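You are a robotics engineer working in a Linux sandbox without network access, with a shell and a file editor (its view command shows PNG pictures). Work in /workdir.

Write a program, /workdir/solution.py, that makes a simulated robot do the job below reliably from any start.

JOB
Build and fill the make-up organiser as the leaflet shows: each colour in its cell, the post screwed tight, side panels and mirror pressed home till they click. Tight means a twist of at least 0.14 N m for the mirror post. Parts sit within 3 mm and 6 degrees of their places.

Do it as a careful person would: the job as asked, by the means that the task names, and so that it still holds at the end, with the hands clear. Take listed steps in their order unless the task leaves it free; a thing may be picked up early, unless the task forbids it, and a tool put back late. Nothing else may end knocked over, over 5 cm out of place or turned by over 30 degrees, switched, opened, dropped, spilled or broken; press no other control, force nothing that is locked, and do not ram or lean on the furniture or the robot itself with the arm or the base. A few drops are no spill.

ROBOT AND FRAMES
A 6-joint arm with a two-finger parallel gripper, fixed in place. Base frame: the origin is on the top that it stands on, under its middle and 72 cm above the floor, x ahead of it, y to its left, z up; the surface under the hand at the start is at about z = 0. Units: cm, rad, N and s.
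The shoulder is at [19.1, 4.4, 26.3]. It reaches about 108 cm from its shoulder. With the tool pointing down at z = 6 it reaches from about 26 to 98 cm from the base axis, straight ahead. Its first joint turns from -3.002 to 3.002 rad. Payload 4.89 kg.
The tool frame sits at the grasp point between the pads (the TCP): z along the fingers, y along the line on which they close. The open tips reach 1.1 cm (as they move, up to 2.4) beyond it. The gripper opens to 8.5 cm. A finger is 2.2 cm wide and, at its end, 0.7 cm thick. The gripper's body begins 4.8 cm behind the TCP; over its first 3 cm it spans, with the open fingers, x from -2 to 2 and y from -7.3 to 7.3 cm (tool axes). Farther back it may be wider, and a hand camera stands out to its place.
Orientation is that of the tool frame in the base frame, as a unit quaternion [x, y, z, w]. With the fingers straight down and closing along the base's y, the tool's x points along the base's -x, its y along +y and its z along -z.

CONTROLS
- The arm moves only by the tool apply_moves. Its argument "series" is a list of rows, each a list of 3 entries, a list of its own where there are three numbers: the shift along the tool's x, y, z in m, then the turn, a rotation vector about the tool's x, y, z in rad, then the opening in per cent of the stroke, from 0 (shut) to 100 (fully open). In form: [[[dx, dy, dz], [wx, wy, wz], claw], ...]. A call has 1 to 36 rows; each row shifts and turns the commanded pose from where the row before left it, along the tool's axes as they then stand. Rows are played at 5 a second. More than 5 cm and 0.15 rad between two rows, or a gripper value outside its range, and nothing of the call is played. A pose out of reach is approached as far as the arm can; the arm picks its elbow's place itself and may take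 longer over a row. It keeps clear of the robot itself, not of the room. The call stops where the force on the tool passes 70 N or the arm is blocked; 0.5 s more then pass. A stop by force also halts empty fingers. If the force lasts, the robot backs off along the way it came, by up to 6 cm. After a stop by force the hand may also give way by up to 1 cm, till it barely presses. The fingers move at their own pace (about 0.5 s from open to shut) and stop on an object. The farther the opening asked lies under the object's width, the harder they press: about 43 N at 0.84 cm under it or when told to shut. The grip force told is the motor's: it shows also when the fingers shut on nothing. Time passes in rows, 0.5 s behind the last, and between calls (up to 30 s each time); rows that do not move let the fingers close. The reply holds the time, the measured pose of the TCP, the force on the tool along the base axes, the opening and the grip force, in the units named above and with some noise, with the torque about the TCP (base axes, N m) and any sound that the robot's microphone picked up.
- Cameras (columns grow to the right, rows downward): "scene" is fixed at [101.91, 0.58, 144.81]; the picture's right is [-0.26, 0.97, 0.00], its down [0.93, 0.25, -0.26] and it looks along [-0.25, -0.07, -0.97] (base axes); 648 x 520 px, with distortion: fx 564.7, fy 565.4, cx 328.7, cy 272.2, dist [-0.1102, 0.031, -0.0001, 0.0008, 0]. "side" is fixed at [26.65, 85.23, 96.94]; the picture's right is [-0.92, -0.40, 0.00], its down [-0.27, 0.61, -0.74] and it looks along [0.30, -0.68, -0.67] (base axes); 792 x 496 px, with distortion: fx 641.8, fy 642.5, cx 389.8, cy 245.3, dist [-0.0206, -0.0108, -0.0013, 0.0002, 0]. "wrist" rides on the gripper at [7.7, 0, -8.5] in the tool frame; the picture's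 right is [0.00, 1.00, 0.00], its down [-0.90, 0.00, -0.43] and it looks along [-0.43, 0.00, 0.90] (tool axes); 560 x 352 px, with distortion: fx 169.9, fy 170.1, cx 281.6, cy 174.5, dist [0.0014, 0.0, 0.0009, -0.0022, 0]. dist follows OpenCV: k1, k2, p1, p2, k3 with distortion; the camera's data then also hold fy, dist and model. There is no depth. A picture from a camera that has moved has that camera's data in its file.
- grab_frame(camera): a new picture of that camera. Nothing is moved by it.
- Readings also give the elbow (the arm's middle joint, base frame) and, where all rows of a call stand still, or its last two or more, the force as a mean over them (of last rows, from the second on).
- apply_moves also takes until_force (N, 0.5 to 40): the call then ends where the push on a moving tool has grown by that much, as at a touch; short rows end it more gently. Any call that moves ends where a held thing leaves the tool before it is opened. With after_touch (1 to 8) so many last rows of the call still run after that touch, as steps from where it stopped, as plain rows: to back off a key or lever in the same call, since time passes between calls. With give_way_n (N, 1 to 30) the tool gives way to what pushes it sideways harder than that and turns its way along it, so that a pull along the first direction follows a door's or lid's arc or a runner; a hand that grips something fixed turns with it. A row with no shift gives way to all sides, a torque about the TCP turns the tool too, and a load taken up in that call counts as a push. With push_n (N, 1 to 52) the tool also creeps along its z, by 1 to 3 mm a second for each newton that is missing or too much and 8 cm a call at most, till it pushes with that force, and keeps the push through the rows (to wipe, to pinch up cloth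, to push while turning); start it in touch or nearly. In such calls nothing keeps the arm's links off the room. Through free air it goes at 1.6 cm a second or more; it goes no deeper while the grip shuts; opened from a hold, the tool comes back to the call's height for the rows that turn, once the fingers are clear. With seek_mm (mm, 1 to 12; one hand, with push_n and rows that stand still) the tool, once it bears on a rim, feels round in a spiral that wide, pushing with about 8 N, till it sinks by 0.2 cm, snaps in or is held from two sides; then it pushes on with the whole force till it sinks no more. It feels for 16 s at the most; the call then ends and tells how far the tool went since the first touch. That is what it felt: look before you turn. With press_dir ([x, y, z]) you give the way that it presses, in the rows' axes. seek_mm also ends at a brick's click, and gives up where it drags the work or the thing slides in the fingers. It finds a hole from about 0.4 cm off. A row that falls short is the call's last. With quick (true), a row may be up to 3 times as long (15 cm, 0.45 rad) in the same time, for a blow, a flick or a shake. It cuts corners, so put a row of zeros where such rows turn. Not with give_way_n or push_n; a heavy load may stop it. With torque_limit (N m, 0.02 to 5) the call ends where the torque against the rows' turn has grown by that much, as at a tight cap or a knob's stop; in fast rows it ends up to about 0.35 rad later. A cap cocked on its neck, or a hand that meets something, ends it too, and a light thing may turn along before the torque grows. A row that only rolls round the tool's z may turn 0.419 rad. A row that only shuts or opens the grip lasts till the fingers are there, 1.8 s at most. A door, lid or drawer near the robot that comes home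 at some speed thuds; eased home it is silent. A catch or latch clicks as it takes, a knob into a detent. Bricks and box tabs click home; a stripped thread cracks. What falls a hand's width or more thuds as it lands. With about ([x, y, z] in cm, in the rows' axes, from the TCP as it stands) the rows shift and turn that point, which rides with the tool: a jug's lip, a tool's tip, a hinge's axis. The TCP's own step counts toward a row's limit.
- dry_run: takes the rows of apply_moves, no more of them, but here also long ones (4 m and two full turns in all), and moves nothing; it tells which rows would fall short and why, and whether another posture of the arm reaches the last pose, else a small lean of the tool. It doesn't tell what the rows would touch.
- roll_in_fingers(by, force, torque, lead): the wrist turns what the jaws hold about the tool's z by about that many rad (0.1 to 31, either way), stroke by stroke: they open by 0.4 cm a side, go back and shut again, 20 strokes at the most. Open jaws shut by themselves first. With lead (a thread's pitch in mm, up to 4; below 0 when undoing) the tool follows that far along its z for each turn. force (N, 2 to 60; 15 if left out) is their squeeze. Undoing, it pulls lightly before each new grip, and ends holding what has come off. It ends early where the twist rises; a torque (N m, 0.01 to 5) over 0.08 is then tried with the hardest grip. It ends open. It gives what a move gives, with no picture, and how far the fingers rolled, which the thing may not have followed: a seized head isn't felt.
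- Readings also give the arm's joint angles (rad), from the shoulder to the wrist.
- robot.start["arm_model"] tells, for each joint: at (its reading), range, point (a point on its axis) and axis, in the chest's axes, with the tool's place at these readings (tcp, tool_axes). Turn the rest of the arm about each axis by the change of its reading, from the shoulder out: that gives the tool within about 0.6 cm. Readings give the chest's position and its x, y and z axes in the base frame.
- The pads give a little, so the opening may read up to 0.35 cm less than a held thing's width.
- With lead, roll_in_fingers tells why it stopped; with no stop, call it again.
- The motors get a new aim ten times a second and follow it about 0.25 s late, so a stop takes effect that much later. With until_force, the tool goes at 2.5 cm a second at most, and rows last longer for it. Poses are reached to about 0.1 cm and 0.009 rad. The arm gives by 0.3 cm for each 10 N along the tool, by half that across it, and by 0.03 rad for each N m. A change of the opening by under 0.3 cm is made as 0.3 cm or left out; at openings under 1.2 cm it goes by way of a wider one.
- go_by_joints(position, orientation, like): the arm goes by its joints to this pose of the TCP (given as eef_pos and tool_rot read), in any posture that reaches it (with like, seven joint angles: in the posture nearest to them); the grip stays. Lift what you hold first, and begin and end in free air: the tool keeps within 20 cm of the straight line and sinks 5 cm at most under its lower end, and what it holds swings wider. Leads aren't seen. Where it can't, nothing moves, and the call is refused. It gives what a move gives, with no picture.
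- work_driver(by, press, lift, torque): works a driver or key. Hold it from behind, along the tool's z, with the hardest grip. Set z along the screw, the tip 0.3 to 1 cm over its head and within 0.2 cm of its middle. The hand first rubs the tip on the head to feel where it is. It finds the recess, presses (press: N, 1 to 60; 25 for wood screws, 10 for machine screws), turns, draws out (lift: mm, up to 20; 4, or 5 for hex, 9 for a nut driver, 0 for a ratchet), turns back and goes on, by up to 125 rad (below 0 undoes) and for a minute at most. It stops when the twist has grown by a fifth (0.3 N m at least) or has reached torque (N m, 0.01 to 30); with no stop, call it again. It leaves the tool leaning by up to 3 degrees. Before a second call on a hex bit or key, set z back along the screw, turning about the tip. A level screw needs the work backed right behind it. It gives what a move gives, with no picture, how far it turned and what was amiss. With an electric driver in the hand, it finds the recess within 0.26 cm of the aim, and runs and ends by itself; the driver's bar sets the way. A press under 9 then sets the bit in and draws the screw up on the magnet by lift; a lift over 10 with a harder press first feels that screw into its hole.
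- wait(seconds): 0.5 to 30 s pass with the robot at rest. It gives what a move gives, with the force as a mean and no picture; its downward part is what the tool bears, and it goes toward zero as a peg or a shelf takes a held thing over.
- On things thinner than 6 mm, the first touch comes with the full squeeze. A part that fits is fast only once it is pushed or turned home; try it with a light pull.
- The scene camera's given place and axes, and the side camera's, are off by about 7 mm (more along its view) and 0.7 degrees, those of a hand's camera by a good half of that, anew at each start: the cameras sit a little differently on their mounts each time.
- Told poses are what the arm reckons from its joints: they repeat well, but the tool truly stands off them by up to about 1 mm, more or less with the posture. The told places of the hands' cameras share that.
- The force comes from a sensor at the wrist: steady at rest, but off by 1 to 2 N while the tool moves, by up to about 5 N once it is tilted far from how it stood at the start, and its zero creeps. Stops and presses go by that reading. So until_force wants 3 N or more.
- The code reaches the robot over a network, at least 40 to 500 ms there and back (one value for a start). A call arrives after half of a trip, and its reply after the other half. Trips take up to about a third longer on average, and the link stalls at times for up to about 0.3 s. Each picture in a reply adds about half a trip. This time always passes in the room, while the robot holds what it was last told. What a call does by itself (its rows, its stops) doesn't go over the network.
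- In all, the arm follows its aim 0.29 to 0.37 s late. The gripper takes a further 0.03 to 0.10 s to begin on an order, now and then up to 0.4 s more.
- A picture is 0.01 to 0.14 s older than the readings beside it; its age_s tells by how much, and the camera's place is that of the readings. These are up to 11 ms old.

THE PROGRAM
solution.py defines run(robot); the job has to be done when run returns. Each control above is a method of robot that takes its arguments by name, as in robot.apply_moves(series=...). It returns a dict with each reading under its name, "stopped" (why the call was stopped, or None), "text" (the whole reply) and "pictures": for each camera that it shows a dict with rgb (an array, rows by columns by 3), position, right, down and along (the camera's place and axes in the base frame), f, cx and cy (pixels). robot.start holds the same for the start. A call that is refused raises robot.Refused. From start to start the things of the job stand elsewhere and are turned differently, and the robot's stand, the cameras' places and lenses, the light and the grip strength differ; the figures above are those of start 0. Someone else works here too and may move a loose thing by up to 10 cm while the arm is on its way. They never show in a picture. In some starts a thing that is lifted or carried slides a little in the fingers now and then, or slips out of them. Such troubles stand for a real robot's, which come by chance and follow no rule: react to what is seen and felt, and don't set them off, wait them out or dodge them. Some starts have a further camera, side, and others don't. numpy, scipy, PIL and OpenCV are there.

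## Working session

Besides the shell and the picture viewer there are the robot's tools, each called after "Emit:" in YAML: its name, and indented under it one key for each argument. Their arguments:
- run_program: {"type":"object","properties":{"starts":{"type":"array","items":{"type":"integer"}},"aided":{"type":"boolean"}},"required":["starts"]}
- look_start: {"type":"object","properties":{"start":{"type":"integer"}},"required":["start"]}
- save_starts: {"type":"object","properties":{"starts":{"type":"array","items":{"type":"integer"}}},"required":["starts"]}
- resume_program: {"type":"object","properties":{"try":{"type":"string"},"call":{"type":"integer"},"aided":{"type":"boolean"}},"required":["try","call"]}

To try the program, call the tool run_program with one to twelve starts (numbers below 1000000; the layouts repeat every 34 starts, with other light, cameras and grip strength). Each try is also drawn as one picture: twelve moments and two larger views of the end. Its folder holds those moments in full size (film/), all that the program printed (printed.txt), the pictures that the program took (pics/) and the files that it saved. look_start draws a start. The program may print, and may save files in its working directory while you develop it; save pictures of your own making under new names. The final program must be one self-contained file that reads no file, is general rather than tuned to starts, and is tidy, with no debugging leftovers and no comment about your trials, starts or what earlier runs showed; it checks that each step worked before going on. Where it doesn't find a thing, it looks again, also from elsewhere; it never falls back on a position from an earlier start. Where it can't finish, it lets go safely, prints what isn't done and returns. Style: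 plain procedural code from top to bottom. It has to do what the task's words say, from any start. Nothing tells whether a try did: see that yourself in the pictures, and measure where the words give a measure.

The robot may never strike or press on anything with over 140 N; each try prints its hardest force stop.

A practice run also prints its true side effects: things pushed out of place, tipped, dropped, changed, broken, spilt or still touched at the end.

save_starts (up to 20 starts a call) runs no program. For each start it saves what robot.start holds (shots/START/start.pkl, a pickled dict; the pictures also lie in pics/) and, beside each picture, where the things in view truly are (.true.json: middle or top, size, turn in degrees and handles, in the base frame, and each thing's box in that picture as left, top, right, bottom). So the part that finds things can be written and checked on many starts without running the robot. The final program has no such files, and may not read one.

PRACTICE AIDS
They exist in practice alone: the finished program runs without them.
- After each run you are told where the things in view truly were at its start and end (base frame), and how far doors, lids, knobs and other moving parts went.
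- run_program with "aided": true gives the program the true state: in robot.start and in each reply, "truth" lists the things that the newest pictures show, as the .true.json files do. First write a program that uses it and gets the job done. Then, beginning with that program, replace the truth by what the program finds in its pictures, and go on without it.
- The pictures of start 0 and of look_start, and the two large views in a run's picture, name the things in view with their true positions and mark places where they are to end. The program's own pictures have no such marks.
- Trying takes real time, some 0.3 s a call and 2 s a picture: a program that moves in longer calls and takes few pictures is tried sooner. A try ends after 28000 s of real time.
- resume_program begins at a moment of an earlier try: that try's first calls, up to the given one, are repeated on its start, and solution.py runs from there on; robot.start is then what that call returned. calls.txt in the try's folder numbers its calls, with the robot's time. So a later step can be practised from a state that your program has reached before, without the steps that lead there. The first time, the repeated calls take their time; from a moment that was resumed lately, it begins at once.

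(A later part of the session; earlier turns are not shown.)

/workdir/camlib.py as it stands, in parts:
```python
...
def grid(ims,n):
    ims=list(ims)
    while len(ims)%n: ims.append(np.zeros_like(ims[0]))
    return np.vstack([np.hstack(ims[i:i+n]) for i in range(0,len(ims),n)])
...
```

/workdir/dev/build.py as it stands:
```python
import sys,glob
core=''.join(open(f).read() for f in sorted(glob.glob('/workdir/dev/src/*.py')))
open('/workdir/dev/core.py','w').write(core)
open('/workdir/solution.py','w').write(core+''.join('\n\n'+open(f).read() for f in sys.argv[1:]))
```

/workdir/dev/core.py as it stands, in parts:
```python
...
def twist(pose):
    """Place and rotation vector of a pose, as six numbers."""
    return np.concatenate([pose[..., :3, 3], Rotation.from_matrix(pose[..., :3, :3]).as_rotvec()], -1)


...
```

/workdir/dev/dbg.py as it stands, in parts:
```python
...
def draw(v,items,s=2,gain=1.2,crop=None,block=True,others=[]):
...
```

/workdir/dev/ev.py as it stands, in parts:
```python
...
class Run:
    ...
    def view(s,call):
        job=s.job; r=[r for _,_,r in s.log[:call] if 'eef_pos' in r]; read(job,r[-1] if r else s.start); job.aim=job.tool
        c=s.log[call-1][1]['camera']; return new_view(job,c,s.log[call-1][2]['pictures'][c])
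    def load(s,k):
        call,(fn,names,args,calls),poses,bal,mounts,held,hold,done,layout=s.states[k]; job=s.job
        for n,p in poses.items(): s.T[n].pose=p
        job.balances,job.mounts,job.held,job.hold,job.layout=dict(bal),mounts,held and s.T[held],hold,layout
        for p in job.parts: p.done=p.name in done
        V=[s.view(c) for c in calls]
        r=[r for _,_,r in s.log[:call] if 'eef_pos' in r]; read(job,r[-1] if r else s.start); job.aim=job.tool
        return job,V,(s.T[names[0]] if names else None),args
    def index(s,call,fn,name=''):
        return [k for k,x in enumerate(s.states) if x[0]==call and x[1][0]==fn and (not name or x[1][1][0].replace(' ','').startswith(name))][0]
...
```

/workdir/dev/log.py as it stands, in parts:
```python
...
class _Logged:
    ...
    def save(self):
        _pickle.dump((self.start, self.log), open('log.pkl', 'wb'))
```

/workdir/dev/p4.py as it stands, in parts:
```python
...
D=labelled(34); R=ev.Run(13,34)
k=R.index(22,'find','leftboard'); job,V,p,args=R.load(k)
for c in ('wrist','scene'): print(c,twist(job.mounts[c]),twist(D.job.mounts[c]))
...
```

```bash
cd /workdir/dev; cat src/80_handle.py
```

```text
# ---------------------------------------------------------------------------------------------
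# Taking, fitting and leaving a part

NUDGES = 0.13 * np.array([(0, 0), (1, 0), (-1, 0), (0, 1), (0, -1), (2, 0), (-2, 0)])      # along the pads, and across
BEYOND = 0.15                                # how far past its place a part is aimed, so that it surely gets there
TIGHT = 0.2                                  # the twist for the post, in N m


def take(job, part, choice):
    """Looks at the part from behind the chosen grip and takes it, unless it turns out to lie otherwise."""
    behind, beside = lookouts(job, choice.pose @ choice.grip.pose)
    job.opening, part.pose = STROKE, choice.pose
    travel(job, beside)
    views = [look(job)]
    move(job, behind)
    views.append(look(job))
    centre = place_of(part.pose, part.middle)
    look_around(job, views, part, centre)
    if not spot(job, views, part, centre, 6) or missing(job, views[1:], part):
        raise Setback('it does not show where it was')
    if np.any(misplacement(part, part.pose, choice.pose) > (1.5, 0.3)):
        return None
    choice = plan(job, part)
    goal = choice.pose @ choice.grip.pose
    job.grip, job.opening = choice.grip, min(choice.grip.width + TAKING, STROKE)
    if norm(twist(inv(behind) @ goal)[3:]) > 0.35:
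        travel(job, goal @ frame(-7 * Z))
    move(job, goal @ frame(-5 * Z), 1.5)
    if feel(job, goal, 6) > 0.3:
        job.grip.cost += 0.3
        move(job, job.aim @ frame(-6 * Z), 1)
        raise Setback('the fingers met something on their way')
    miss = twist(inv(job.tool) @ goal)
    set_fingers(job, 0)
    if abs(job.width - job.grip.width) > min(0.45, 0.6 * job.grip.width):
        job.grip.cost += 0.3
        withdraw(job, max(job.width, job.grip.width) + TAKING, 6)
        raise Setback('the fingers did not close on it as they should')
    job.held, job.hold = part, frame(miss[:3] * (1, 0, 1), miss[3:] * Y) @ inv(job.grip.pose)
    job.taken_at, job.clicked = choice.pose, False
    return choice


def withdraw(job, opening, far):
    """Opens the fingers and draws them back."""
    if job.held:
        follow(job, [job.tool])
        job.held.pose, job.held = job.tool @ job.hold, None
    set_fingers(job, opening)
    if far:
        move(job, job.aim @ frame(-far * Z), 1.2)


def set_down(job, goal):
    """Lowers the held part to the goal till it stands, and leaves it there."""
    travel(job, raised(goal @ inv(job.hold), 2.5))
    feel(job, raised(goal @ inv(job.hold), -0.8), 4, 0.2)
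    withdraw(job, job.grip.width + LEAVING, 7)


def put_aside(job):
    """Sets the held part down at a spare place, or else where it was taken."""
    part = job.held
    goals = np.concatenate([spare_poses(job, part, rest) for rest in part.stages])
    cost, goal = easiest_put(job, part, inv(job.hold), job.grip.width, goals, 2 * Z) if len(goals) else (np.inf, None)
    set_down(job, goal if cost < np.inf else job.taken_at)


def press_home(job):
    """Presses the held part down, harder step by step, till it clicks. Returns whether it is fast."""
    start = job.aim
    for depth in np.arange(0.25, 2.5, 0.25):
        if job.clicked or (force(job) - job.unloaded)[2] > 48:
            break
        follow(job, [raised(start, -depth)] * 2)
    if not job.clicked:
        follow(job, [raised(start, 0.6)] * 3)
        job.clicked = job.clicked or (force(job) - job.unloaded)[2] < -3.5
    follow(job, [start])
    return job.clicked


def insert(job, part, goal):
    """Feels the held part into its place. Whenever it meets the rim, it is shifted a little, first as the rim pushes it."""
    seat, hover = inv(job.base.pose) @ goal, -part.way * (part.entry + 2.2)
    closing = (seat @ inv(job.hold))[:3, 1]
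    sideways = np.array([np.cross(closing, part.way), closing])

    def tool_at(shift):
        return job.base.pose @ frame(shift) @ seat @ inv(job.hold)

    def look_at_base():
        if not follow_base(job, [look(job)]) and not follow_base(job, views_of(job, job.base.pose[:3, 3], 30)):
            raise Setback('the base does not show clearly')

    travel(job, tool_at(hover + Z * max(1, 8 - place_of(seat, hover)[2])))
    look_at_base()
    travel(job, tool_at(hover + Z))
    for tries, nudge in enumerate(NUDGES, 1):
        move(job, tool_at(hover), 1)
        look_at_base()
        move(job, tool_at(nudge @ sideways + hover), 1)
        short = feel(job, tool_at(nudge @ sideways + BEYOND * part.way), 8 if part.way[2] else 3.5, 0.25) - BEYOND
        if tries == 1:
            sideways[sideways @ job.base.pose[:3, :3].T @ (force(job) - job.unloaded) < 0] *= -1
        in_place, has_slid = short < part.leeway, short > part.entry + 0.4
        if part.fastening == 'click' and (job.clicked or in_place or has_slid or tries == len(NUDGES)):
            in_place = press_home(job)
        if in_place:
            return short
        move(job, frame(job.base.pose[:3, :3] @ (hover + (short - has_slid) * part.way)) @ job.aim, 0.5)
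        if has_slid:
            break
    raise Setback('it does not go in')


def screw_tight(job, part):
    """Screws the held post down till it is tight."""
    part.pose, job.held = job.base.pose @ part.home, None
    for _ in range(4):
        read(job, job.robot.roll_in_fingers(by=16, force=20, torque=TIGHT, lead=1))
        job.aim, job.opening = job.tool, job.width
        if 'rose to the torque' in str(job.reply['stopped']):
            return
    withdraw(job, job.grip.width + LEAVING, 7)
    raise Setback('it does not get tight')


def push_shut(job, drawer):
    """Pushes the drawer home by its knob, with the edges of the shut fingers. Returns how far out it stays."""
    pushes = frame((0, -5.7, 1.4)) @ spin([QUARTER, -QUARTER])[:, None] @ DOWN @ frame(turn=np.outer([0, 0.2, -0.2], Y))
    pushes = (job.base.pose @ drawer.home @ pushes @ frame(-tip_length(0) * Z)).reshape(-1, 4, 4)
    out = -job.base.pose[:3, 1]
    far = np.clip((drawer.pose - job.base.pose @ drawer.home)[:3, 3] @ out, 0, 4) + 0.8
    cost, best = easiest(job, pushes, [(out * shift, 0, 0, obstacles(job, drawer)) for shift in (0, far)])
    if cost == np.inf:
        raise Setback('there is no room to push it shut')
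    job.opening = 0
    travel(job, frame(out * far + 3 * Z) @ pushes[best])
    if feel(job, frame(out * far) @ pushes[best], 5) > 0.5:
        raise Setback('the fingers met something on their way')
    short = feel(job, frame(-BEYOND * out) @ pushes[best], 4, 0.2) - BEYOND
    drawer.pose = frame(short * out) @ job.base.pose @ drawer.home
    move(job, frame(out + Z) @ job.aim, 0.5)
    return short


def check(job, part, felt_home):
    """Looks whether the part that the fingers have just left is at home."""
    behind, beside = lookouts(job, job.aim)
    move(job, behind, 1.5)
    set_fingers(job, STROKE)
    views = [look(job)]
    move(job, beside)
    views.append(look(job))
    follow_base(job, views)
    others = standing(job, part)
    part.pose = slid(views, part, job.base.pose @ part.home, others, (0.2, 0.15))[0]
    shows = felt_home and at_home(job, part) and merit(job, views, part, part.pose, others) > FOUND
    part.done = (shows or spot(job, views, part, part.pose[:3, 3], 6)) and at_home(job, part)
    if not part.done:
        raise Setback('it does not sit in its place')


# ---------------------------------------------------------------------------------------------
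# The job

def entered(job, part):
    """Whether the part stands in its place, if not yet pressed or screwed down."""
    homes = raised(job.base.pose @ part.home, np.arange(0, part.leeway, 0.1))
    return any(np.all(misplacement(part, part.pose, home) < (0.3, 0.11)) for home in homes)


def advance(job, part):
    """Brings the part one step on: to a better rest, or home."""
    if not part.known and not locate(job, part):
        raise Setback('it is nowhere to be seen')
    off, angle = misplacement(part, part.pose, job.base.pose @ part.home)
    if part.fastening in (None, 'slide') and at_home(job, part):
        part.done = True
        return
    if part.fastening == 'slide' and off < 3.5 and angle < 0.12:
        return check(job, part, push_shut(job, part) < 0.15)
    choice = take(job, part, plan(job, part))
    if not choice:
        return
    if part.fastening in ('click', 'screw') and choice.final and entered(job, part):
        short = feel(job, raised(job.aim, -0.6), 8, 0.2)
        if part.fastening == 'click' and not press_home(job):
            raise Setback('it does not click')
    else:
        move(job, raised(job.aim, 2.5), 0.6)
        if not choice.final:
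            return set_down(job, choice.goal)
        short = insert(job, part, choice.goal)
    if part.fastening == 'screw':
        screw_tight(job, part)
    if part.fastening in ('click', 'screw'):
        withdraw(job, job.grip.width + LEAVING, 0)
        part.pose, part.done = job.base.pose @ part.home, True
        return move(job, job.aim @ frame(-6 * Z), 1.2)
    withdraw(job, job.grip.width + LEAVING, 5 * (part.fastening == 'slide'))
    check(job, part, push_shut(job, part) < 0.15 if part.fastening == 'slide' else short < 0.3)


def clear_hand(job):
    """Sets down what the fingers hold, and lifts them out of the way."""
    if job.held:
        put_aside(job)
    if job.aim[2, 3] < CRUISE:
        move(job, posture(job.arm, hoisted(job, job.aim, CRUISE)[None])[0][0], 2)


def install(job, part):
    """Gets the part home, starting afresh after each setback."""
    upset = False
    for _ in range(10):
        try:
            if upset:
                clear_hand(job)
            advance(job, part)
            upset = False
        except Setback as trouble:
            print(f'{part.name}: {trouble}')
            upset, part.known = True, False
        if part.done:
            return
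    raise Setback(f'the {part.name} does not get into its place')


def let_go(job):
    """Ends with the hand empty and clear, as gently as can be."""
    try:
        clear_hand(job)
    except Setback:
        if job.held:
            feel(job, raised(job.aim, -job.aim[2, 3]), 4)
            withdraw(job, job.grip.width + LEAVING, 7)


def build(job):
    calibrate(job)
    survey(job)
    for part in job.parts:
        if not part.known:
            locate(job, part)
    for _ in range(3):
        for part in job.parts:
            if not part.done:
                install(job, part)
        views = views_of(job, place_of(job.base.pose, FLOOR * Z), 27)
        follow_base(job, views)
        review(job, views, [part for part in job.parts if part.fastening in (None, 'slide')])
        if all(part.done for part in job.parts):
            return


def run(robot):
    job = new_job(robot)
    for step in (build, let_go):
        try:
            step(job)
        except (Setback, robot.Refused) as trouble:
            print(f'Cannot go on: {trouble}')
    undone = [part.name for part in job.parts if not part.done]
    print('Not done: ' + ', '.join(undone) if undone else 'The organiser is built and filled.')
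```

```bash
cd /workdir/dev; cat ev.py; cat trace.py; cat drops.py; cat log.py; ls ../runs | tail -30; cat ../runs/016_start18/printed.txt | head -60
```

```text
from dbg import *
import core
class Run:
    def __init__(s,run,n):
        d=glob.glob('/workdir/runs/%03d_start%d'%(run,n))[0]; s.n=n
        s.start,s.log=pickle.load(open(d+'/log.pkl','rb')); s.states=pickle.load(open(d+'/states.pkl','rb'))
        s.job=new_job(Record(start=s.start)); s.T={t.name:t for t in s.job.things}
    def view(s,call):
        job=s.job; r=[r for _,_,r in s.log[:call] if 'eef_pos' in r]; read(job,r[-1] if r else s.start); job.aim=job.tool
        c=s.log[call-1][1]['camera']; return new_view(job,c,s.log[call-1][2]['pictures'][c])
    def load(s,k):
        call,(fn,names,args,calls),poses,bal,mounts,held,hold,done,layout=s.states[k]; job=s.job
        for n,p in poses.items(): s.T[n].pose=p
        job.balances,job.mounts,job.held,job.hold,job.layout=dict(bal),mounts,held and s.T[held],hold,layout
        for p in job.parts: p.done=p.name in done
        V=[s.view(c) for c in calls]
        r=[r for _,_,r in s.log[:call] if 'eef_pos' in r]; read(job,r[-1] if r else s.start); job.aim=job.tool
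        return job,V,(s.T[names[0]] if names else None),args
    def index(s,call,fn,name=''):
        return [k for k,x in enumerate(s.states) if x[0]==call and x[1][0]==fn and (not name or x[1][1][0].replace(' ','').startswith(name))][0]
    def after(s,k,name): return s.states[min(k+1,len(s.states)-1)][2][name]
def explain(job,V,p,q,s=3,size=400):
    o=standing(job,p)+in_hand(job); ims=[]
    for v in V:
        b=unclaimed(v,o,place_of(q,p.middle),p.radius,[(p,q)])
        pts,px,nm=seen_edges(v,p,q,o); im=cv2.resize(np.clip(v.soft*1.15,0,255).astype(np.uint8),None,fx=s,fy=s,interpolation=cv2.INTER_CUBIC)
        if len(px):
            off,w=find_steps(v,px,nm,2); free=in_sight(b,apply(q,pts),[])
            for a,f,o_,w_ in zip((px+.5)*s-.5,free,off,w): cv2.circle(im,tuple(np.round(a).astype(int)),1,(0,80,255) if not f else (0,255,0) if abs(o_)<.75 and w_>.5 else (255,255,0) if abs(o_)<.75 and w_>.1 else (255,0,0),-1)
        c=np.clip((project(v,place_of(q,p.middle))*s).astype(int)-size//2,0,[im.shape[1]-size,im.shape[0]-size]); im=im[c[1]:c[1]+size,c[0]:c[0]+size]
        ims.append(label(im,'sh %.2f ag %.2f m %.2f'%(fit([b],p,q,np.full(6,1e-4),[0],o)[1],agreement(job,[v],[seen_skin(v,p,q,o)],q),merit(job,V,p,q,o))))
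    return ims
if __name__=='__main__':
    ims=[]
    for a in sys.argv[1:]:
        if a[0]=='r': R=Run(*map(int,a[1:].split(':'))); continue
        call,name=a.split(':'); k=R.index(int(call),'find',name); job,V,p,args=R.load(k); ims+=explain(job,V,p,R.after(k,p.name))
    save('/tmp/a.png',grid(ims,4))
# ---- development trace
np.set_printoptions(suppress=True, linewidth=200, precision=2)
_LINES, _STATES = [], []


def _note(job, *a):
    _LINES.append('%4d %5.0f ' % (len(job.robot.log), job.reply['time']) + ' '.join(str(x) for x in a))


def _state(job, what):
    _STATES.append((len(job.robot.log), what, {t.name: t.pose for t in job.things}, dict(job.balances), {k: v.copy() for k, v in job.mounts.items()},
                    job.held and job.held.name, getattr(job, 'hold', None), [p.name for p in job.parts if p.done], getattr(job, 'layout', None)))


def _wrap(name, after, state=False):
    inner = globals()[name]

    def outer(job, *a, **k):
        before = dict(base=job.base.pose, hold=getattr(job, 'hold', None), t=_time.process_time(),
                      pose=[getattr(x, 'pose', None) for x in a if hasattr(x, 'shapes')])
        if state:
            _state(job, (name, [x.name for x in a if hasattr(x, 'shapes')], [x for x in a if not hasattr(x, 'shapes') and not (isinstance(x, list) and x and hasattr(x[0], 'soft'))] if name == 'find' else None,
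                         [v.call for x in a if isinstance(x, list) for v in x if hasattr(v, 'soft')]))
        try:
            out = inner(job, *a, **k)
        except Setback as e:
            if not hasattr(e, 'told'):
                e.told = True
                _note(job, '!!', name, e)
                job.setbacks = getattr(job, 'setbacks', 0) + 1
                if job.setbacks > _MOST_SETBACKS:
                    raise _Abort('too many setbacks')
            raise
        after(job, out, before, *a, **k)
        return out
    globals()[name] = outer


def _found(job, out, b, views, thing, *a):
    old = b['pose'][0]
    _note(job, ' find', thing.name, '%.2f' % thing.merit, '' if old is None or not out else misplacement(thing, thing.pose, old),
          '' if thing.pose is None or job.base.pose is None else place_of(inv(job.base.pose) @ thing.pose), '' if thing.pose is None or thing.pose[2, 2] > .995 else 'up %.2f' % thing.pose[2, 2], '%.0fs' % (_time.process_time() - b['t']))


_MOST_SETBACKS = 12
_lean = lambda T: round(np.degrees(np.arccos(np.clip(-T[2, 2], -1, 1))))
_wrap('look', lambda job, out, b, *a: setattr(out, 'call', len(job.robot.log)))
_wrap('find', _found, True)
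_wrap('feel', lambda job, out, b, goal, lim, *a: _note(job, ' feel', lim, 'short %.2f' % out, 'miss', (job.tool - job.aim)[:3, 3], 'F', force(job) - job.unloaded, 'snap' if job.clicked else ''))
_wrap('plan', lambda job, c, b, part: _note(job, ' plan %.2f' % c.cost, 'final' if c.final else 'STAGE', _lean(c.pose @ c.grip.pose), _lean(c.goal @ c.grip.pose), place_of(c.grip.pose, tip_length(c.grip.width) * Z), '%.0fs' % (_time.process_time() - b['t'])), True)
_wrap('take', lambda job, out, b, *a: _note(job, ' took', bool(out), job.width, job.reply['finger_force']))
_wrap('follow_base', lambda job, out, b, *a: _note(job, ' base', out, twist(inv(b['base']) @ job.base.pose)[[0, 1, 5]] * (1, 1, 10)), True)
_wrap('missing', lambda job, out, b, views, part: out and _note(job, ' MISSING', part.name))
_wrap('press_home', lambda job, out, b: _note(job, ' pressed', out, [r['contact_force'][2] for n, k, r in job.robot.log[-6:] if 'contact_force' in r]))
_wrap('screw_tight', lambda job, out, b, part: _note(job, ' screwed', place_of(inv(job.base.pose) @ job.tool @ job.hold), job.reply['stopped']))
_wrap('advance', lambda job, out, b, part: _note(job, '==', part.name, 'done' if part.done else 'on'))
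for _name in ('locate', 'insert', 'check', 'set_down', 'push_shut', 'travel', 'clear_hand', 'calibrate'):
    _wrap(_name, lambda *a, **k: 0)
_run = run


def run(robot):
    robot = _Logged(robot)
    try:
        _run(robot)
    except _Abort as e:
        print('ABORT', e)
    finally:
        open('trace.txt', 'w').write('\n'.join(_LINES) + '\n')
        _pickle.dump(_STATES, open('states.pkl', 'wb'))
        robot.save()
        print('calls', len(robot.log), 'cpu', round(_time.process_time()))
# ---- development: drop chosen parts on their first carry
_DROPS = None
_follow = follow


def follow(job, poses, **options):
    global _DROPS
    if _DROPS is None:
        seed = int(abs(hash(round(float(np.sum(job.robot.start['pictures']['scene']['rgb'][::7, ::7])))))) % 2 ** 31
        job.faults = np.random.default_rng(seed + _SALT)
        _DROPS = list(job.faults.choice([p.name for p in job.parts], _COUNT, replace=False, p=_WEIGHTS / _WEIGHTS.sum()))
        print('drops', [str(d) for d in _DROPS])
    if job.held and job.held.name in _DROPS and not options and norm((poses[-1] - job.aim)[:2, 3]) > 6:
        _DROPS.remove(job.held.name)
        k = int(job.faults.integers(1, len(poses)))
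        _follow(job, poses[:k])
        _note(job, 'DROP', job.held.name, place_of(inv(job.base.pose) @ job.tool @ job.hold))
        job.robot.apply_moves(series=[[[0, 0, 0], [0, 0, 0], min(100, 100 * (job.grip.width + 1) / STROKE)]] * 2)
        job.robot.apply_moves(series=[[[0, 0, 0], [0, 0, 0], 0]])
        return _follow(job, [job.aim])
    return _follow(job, poses, **options)


_SALT, _COUNT = 0, 3
_WEIGHTS = np.array([1.2, .7, .7, .7, .7, 1.2, 1.2, .3, .3, .3, .3, .3, .3, 1.2, 1.2, 1.5, 1.5])
_MOST_SETBACKS = 22
import pickle as _pickle, time as _time


class _Abort(BaseException):
    pass


class _Logged:
    MOST_SIM, MOST_REAL = 2600, 9000

    def __init__(self, robot):
        self._robot, self.start, self.Refused, self.log = robot, robot.start, robot.Refused, []
        self.began, self.sim0 = _time.time(), robot.start['time']

    def __getattr__(self, name):
        def call(**kw):
            r = getattr(self._robot, name)(**kw)
            self.log.append((name, kw, dict(r)))
            if (r.get('time') or 0) - self.sim0 > self.MOST_SIM or _time.time() - self.began > self.MOST_REAL:
                raise _Abort('time guard')
            return r
        return call

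    def save(self):
        _pickle.dump((self.start, self.log), open('log.pkl', 'wb'))
012_start61
012_start66
012_start67
013_start34
013_start9
014_start17
014_start3
014_start30
014_start35
014_start41
014_start46
014_start50
014_start56
014_start60
014_start61
014_start66
014_start67
015_start9
016_start10
016_start11
016_start13
016_start14
016_start15
016_start18
016_start19
016_start2
016_start4
016_start5
016_start6
016_start8
drops ['mirror', 'mirror post', 'right side panel']
long divider: there is no way to take it
long divider: it does not go in
long divider: there is no way to take it
long divider: there is no way to take it
long divider: there is no way to take it
long divider: there is no way to take it
long divider: there is no way to take it
long divider: there is no way to take it
long divider: there is no way to take it
long divider: there is no way to take it
Cannot go on: the long divider does not get into its place
Not done: long divider, left short divider, right short divider, left side panel, right side panel, top panel, drawer, red bottle, pink bottle, orange bottle, blue bottle, teal bottle, yellow bottle, brush cup, ring dish, mirror post, mirror
calls 294 cpu 452
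```

View /tmp/a.png

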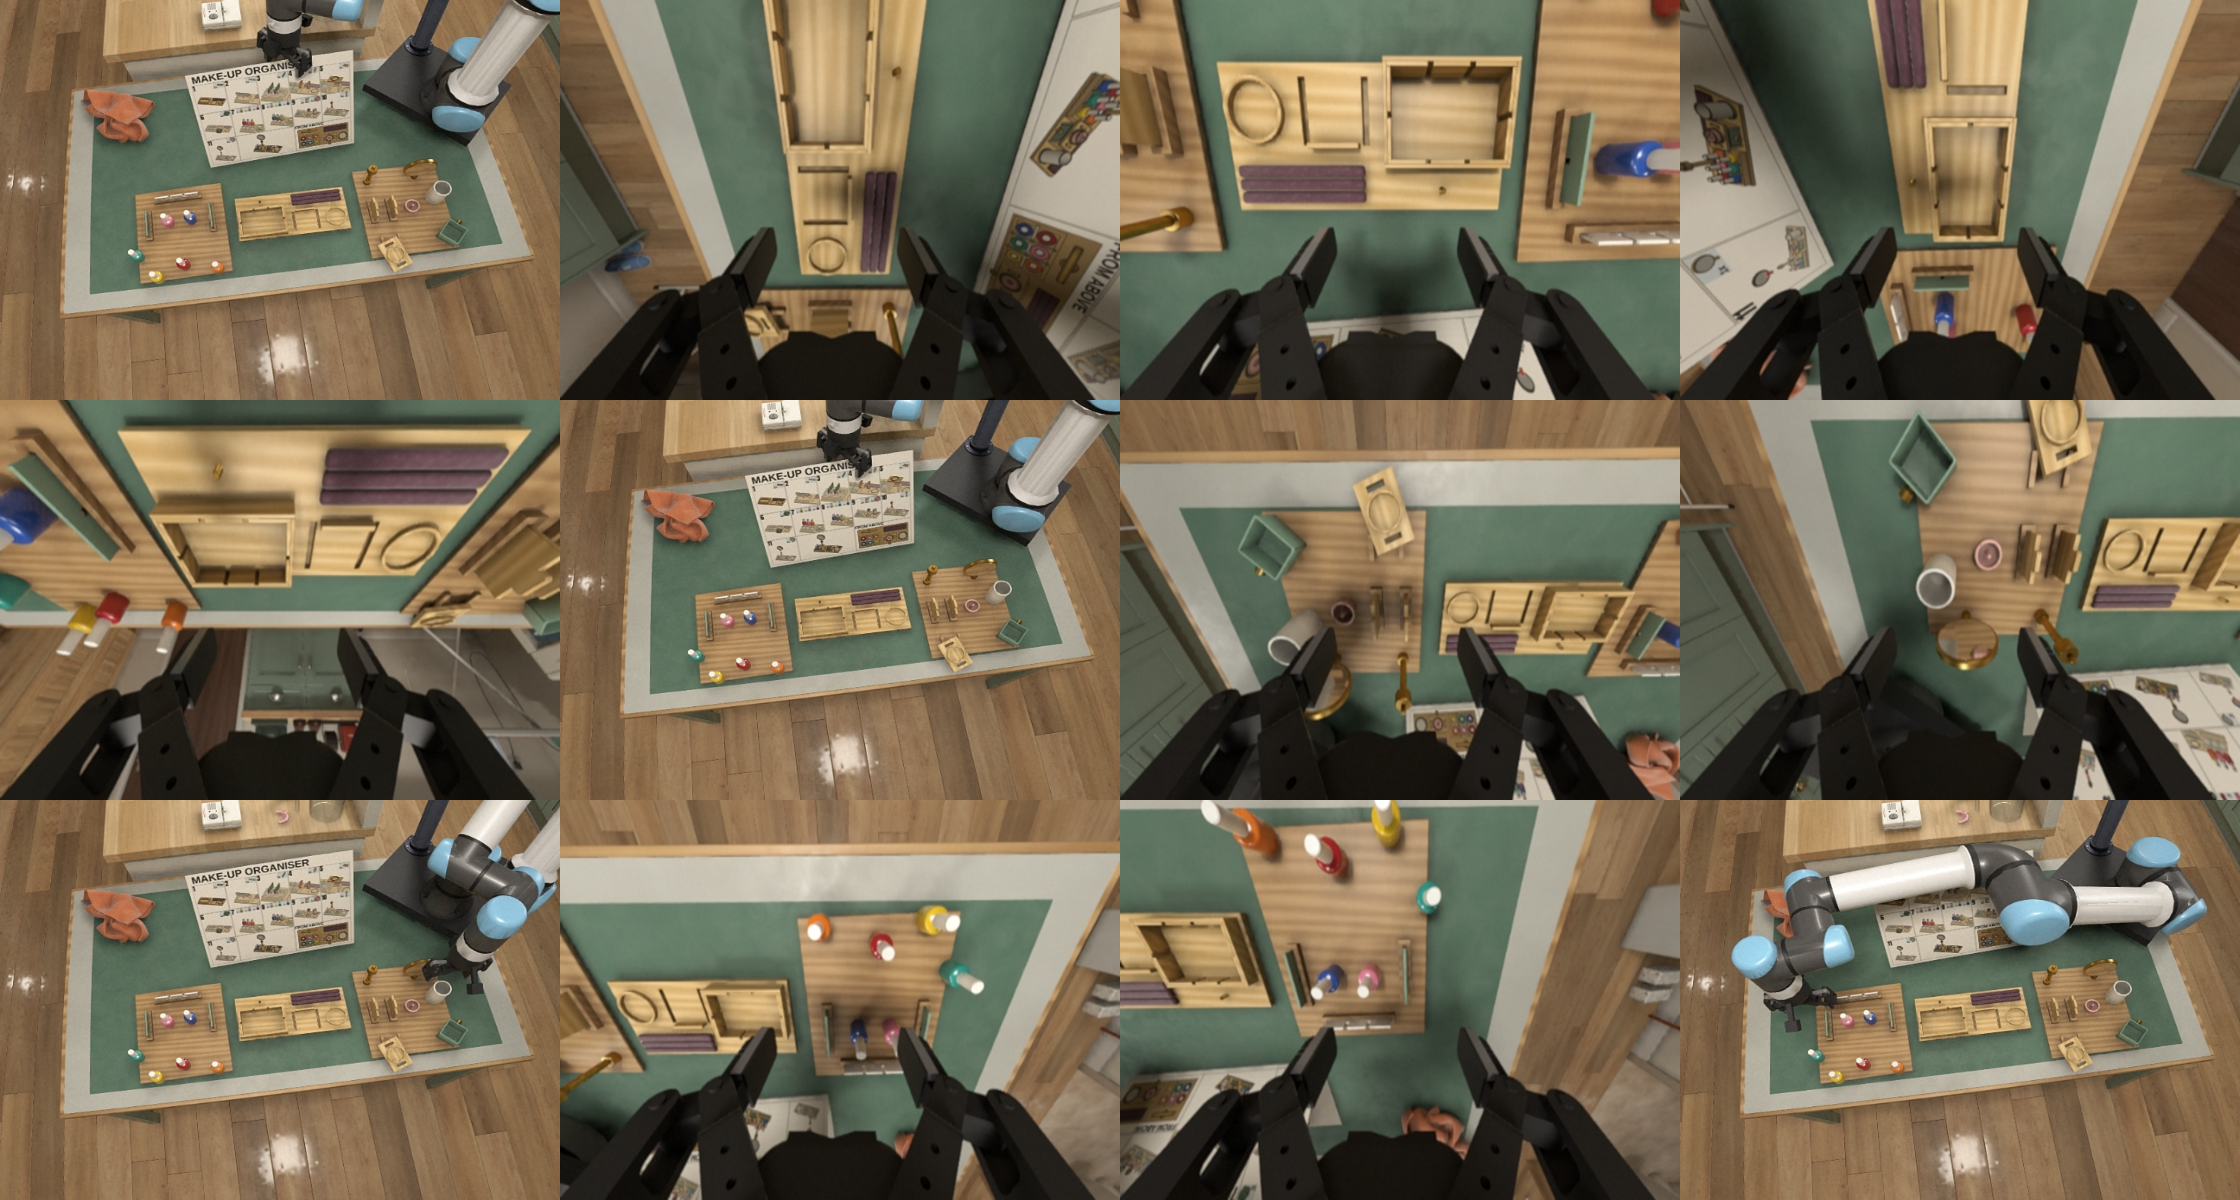

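```bash
cd /workdir/dev; python build.py log.py trace.py >/dev/null; head -50 ../runs/016_start18/trace.txt; cat dbg.py; ls ../runs/016_start18; ls ../runs/016_start18/pics | head
```

```text
   1     0  find base 0.65  [0. 0. 0.]  1s
  12    30  find base 0.55 [0. 0.] [ 0. -0.  0.]  1s
  12    30  find base 0.28 [0.42 0.  ] [0. 0. 0.]  4s
  22    51  find left board 0.26  [-29.81  -1.8   -0.01]  2s
  22    51  find long divider 0.55  [-30.17   8.31   4.22] up -0.82 6s
  22    51  find left short divider 0.21  [-14.37  -3.2    2.18] up -0.58 7s
  22    51  find right short divider 0.16    6s
  22    51  find red bottle 0.32  [-28.79 -12.34   0.85]  6s
  22    51  find pink bottle 0.26  [-32.11   1.08   0.84]  6s
  22    51  find orange bottle 0.42  [-20.17 -14.5    0.86]  6s
  22    51  find blue bottle 0.35  [-26.07   1.25   0.85]  7s
  22    51  find teal bottle 0.32  [-40.58  -8.5    0.84]  6s
  22    51  find yellow bottle 0.37  [-35.57 -15.12   0.85]  7s
  22    51  find right board 0.26  [31.25 -2.26  0.01]  3s
  22    51  find left side panel 0.41  [22.23 -2.06  0.87]  7s
  22    51  find right side panel 0.33  [27.23 -2.14  0.87]  8s
  22    51  find mirror post 0.38  [22.81  7.85  0.87]  9s
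  22    51  find mirror 0.34  [36.23  7.98  0.88]  12s
  22    51  find top panel 0.18  [ 4.67 -2.17  1.4 ]  9s
  22    51  find drawer 0.35  [ 41.3  -12.07   0.88]  11s
  22    51  find brush cup 0.52  [40.23  0.47  0.88]  7s
  22    51  find ring dish 0.13    6s
  26    88  base True [ 0.03 -0.16  0.  ]
  26    88  find left short divider 0.29 [7.54 2.22] [-9.74 -5.64  4.41] up 0.96 6s
  30   100  find left short divider 0.17 [6.56 1.79] [-13.5   -1.61   7.49] up 0.09 5s
  34   110  find base 0.49 [0.65 0.  ] [-0.  0.  0.]  2s
  34   110  base True [ 0.01  0.65 -0.01]
  34   110  find left short divider 0.15  [-13.49  -2.28   7.52] up 0.09 6s
  38   128  find left short divider 0.38 [41.67  2.31] [-25.76 -39.55   1.73] up -0.97 7s
  42   145  find left short divider 0.08  [-25.76 -39.55   1.73] up -0.97 4s
  46   157  find left short divider 0.24 [38.4   1.18] [-9.29 -6.28  8.48] up -0.67 7s
  50   171  find left short divider 0.25 [1.58 2.78] [-10.14  -6.59   5.27] up 0.87 5s
  54   182  find base 0.27 [0.65 0.  ] [-0.  0.  0.]  3s
  54   182  base True [0.56 0.33 0.01]
  54   182  find left short divider 0.20 [10.77  1.8 ] [-18.32  -2.61  -0.48] up 0.02 6s
  58   198  find left short divider 0.19 [7.01 1.53] [-17.22  -9.54   1.33] up -1.00 5s
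  62   209  find base 0.26 [0.21 0.  ] [0. 0. 0.]  3s
  62   209  base True [-0.22 -0.   -0.01]
  62   209  find left short divider 0.25 [24.61  2.82] [-26.05  12.76  -0.08] up 0.92 8s
  66   226  find left short divider 0.27 [4.96 1.22] [-20.14  12.59   1.79] up 0.02 5s
  70   240  find left short divider 0.23 [70.09  0.79] [ 43.68 -13.76   6.95] up 0.12 7s
  74   252  find left short divider 0.24 [2.61 0.29] [ 44.25 -13.05   4.5 ] up 0.17 5s
  78   264  find left short divider 0.22 [39.99  1.44] [ 9.48  7.69 -1.67] up 0.99 7s
  82   278  find left short divider 0.23 [9.59 2.79] [ 0.18  6.77 -0.88] up -0.97 6s
  86   292  find right short divider 0.33  [-10.14  -7.22  -0.09] up 0.75 6s
  90   305  find right short divider 0.17  [-10.14  -7.22  -0.09] up 0.75 5s
  94   317  find right short divider 0.19 [29.04  1.54] [-38.82   1.23   2.19] up 0.84 6s
  98   330  find right short divider 0.22 [0.78 0.68] [-37.71   0.93   1.22] up 0.99 4s
 102   341  base True [0.22 0.01 0.01]
 102   341  find right short divider 0.18 [24.44  0.81] [-17.92 -11.15  -0.47] up 0.78 7s
import sys,pickle,time; sys.path[:0]=['/workdir','/workdir/dev']
from core import *
import camlib
from camlib import save,grid,start,truth
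np.set_printoptions(suppress=True,linewidth=200,precision=3)
def draw(v,items,s=2,gain=1.2,crop=None,block=True,others=[]):
    im=np.clip(v.soft*gain,0,255).astype(np.uint8)
    if block:
        m=(v.blocked[:im.shape[0],:im.shape[1]]<500).astype(np.uint8); e=m-cv2.erode(m,np.ones((3,3),np.uint8)); im[e>0]=(255,0,255)
    im=cv2.resize(im,None,fx=s,fy=s,interpolation=cv2.INTER_CUBIC)
    for t,p in items:
        for q in (seen_edges(v,t,p,others)[1]+.5)*s-.5: cv2.circle(im,(int(round(q[0])),int(round(q[1]))),1 if s>2 else 0,(0,255,255),-1)
    if crop:
        t,p=items[0]; c=(project(v,place_of(p,t.middle))*s).astype(int)
        im=cv2.copyMakeBorder(im,crop,crop,crop,crop,0); c=np.clip(c,0,[im.shape[1]-2*crop,im.shape[0]-2*crop]); im=im[c[1]+crop//2:c[1]+crop//2+crop,c[0]+crop//2:c[0]+crop//2+crop]
    return im
import glob
def load(run,s=None):
    d=glob.glob('/workdir/runs/%03d_start%s'%(run,'*' if s is None else s))[0]
    st,log=pickle.load(open(d+'/log.pkl','rb'))
    job=Record(arm=arm_model(st),mounts=dict(wrist=np.eye(4),scene=np.eye(4)),things=[],held=None,clicked=False,unseen=[]); read(job,st); V={}
    for i,(n,kw,r) in enumerate(log,1):
        if 'eef_pos' in r: read(job,r)
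        elif n=='grab_frame': V[i]=new_view(job,kw['camera'],r['pictures'][kw['camera']])
    return job,V,log
def zoomv(v,x0,y0,w,h,s,gain=1.2): return cv2.resize(np.clip(v.soft[y0:y0+h,x0:x0+w]*gain,0,255).astype(np.uint8),None,fx=s,fy=s,interpolation=cv2.INTER_CUBIC)
def label(im,t): im=im.copy(); cv2.putText(im,str(t),(4,16),0,.55,(255,255,255),1); return im
calls.txt
film
film.png
log.pkl
pics
printed.txt
solution.py
states.pkl
trace.txt
000_scene.json
000_scene.png
000_side.json
000_side.png
000_wrist.json
000_wrist.png
001_scene.json
001_scene.png
004_wrist.json
004_wrist.png
```

```bash
cd /workdir/dev; cat > /tmp/t.py <<'E'
from ev import *
R=Run(16,18)
k=R.index(22,'find','leftboard'); job,V,p,args=R.load(k)
print(twist(job.mounts['wrist']),twist(job.mounts['scene']))
import json
print(json.load(open('/workdir/runs/016_start18/pics/004_wrist.json')))
calls=[i+1 for i,(n,kw,r) in enumerate(R.log[:12]) if n=='grab_frame']
print(calls)
W=[R.view(c) for c in calls[1:5]]
ims=[draw(v,[(job.base,job.base.pose)],s=2) for v in W]
save('/tmp/a.png',grid(ims,2))
E
PYTHONPATH=. python /tmp/t.py
```

```text
Traceback (most recent call last):
  File "/tmp/t.py", line 1, in <module>
    from ev import *
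  File "/workdir/dev/ev.py", line 1, in <module>
    from dbg import *
  File "/workdir/dev/dbg.py", line 2, in <module>
    from core import *
  File "/workdir/dev/core.py", line 9, in <module>
    import cv2
ModuleNotFoundError: No module named 'cv2'
```

```bash
cd /workdir/dev; cp /tmp/t.py t.py; python t.py
```

```text
[-0.014  0.03  -0.1   -0.004 -0.003  0.009] [-0.143 -0.331 -0.133  0.    -0.001  0.009]
{'position': [64.86, -17.14, 20.31], 'right': [-0.7118, -0.7024, 0.001], 'down': [-0.6339, 0.643, 0.4297], 'along': [-0.3025, 0.3053, -0.903], 'f': 169.9, 'cx': 281.6, 'cy': 174.5, 'fy': 170.1, 'dist': [0.0014, 0.0, 0.0009, -0.0022, 0], 'model': 'radial', 'age_s': 0.021}
[1, 3, 6, 8, 10, 12]
```

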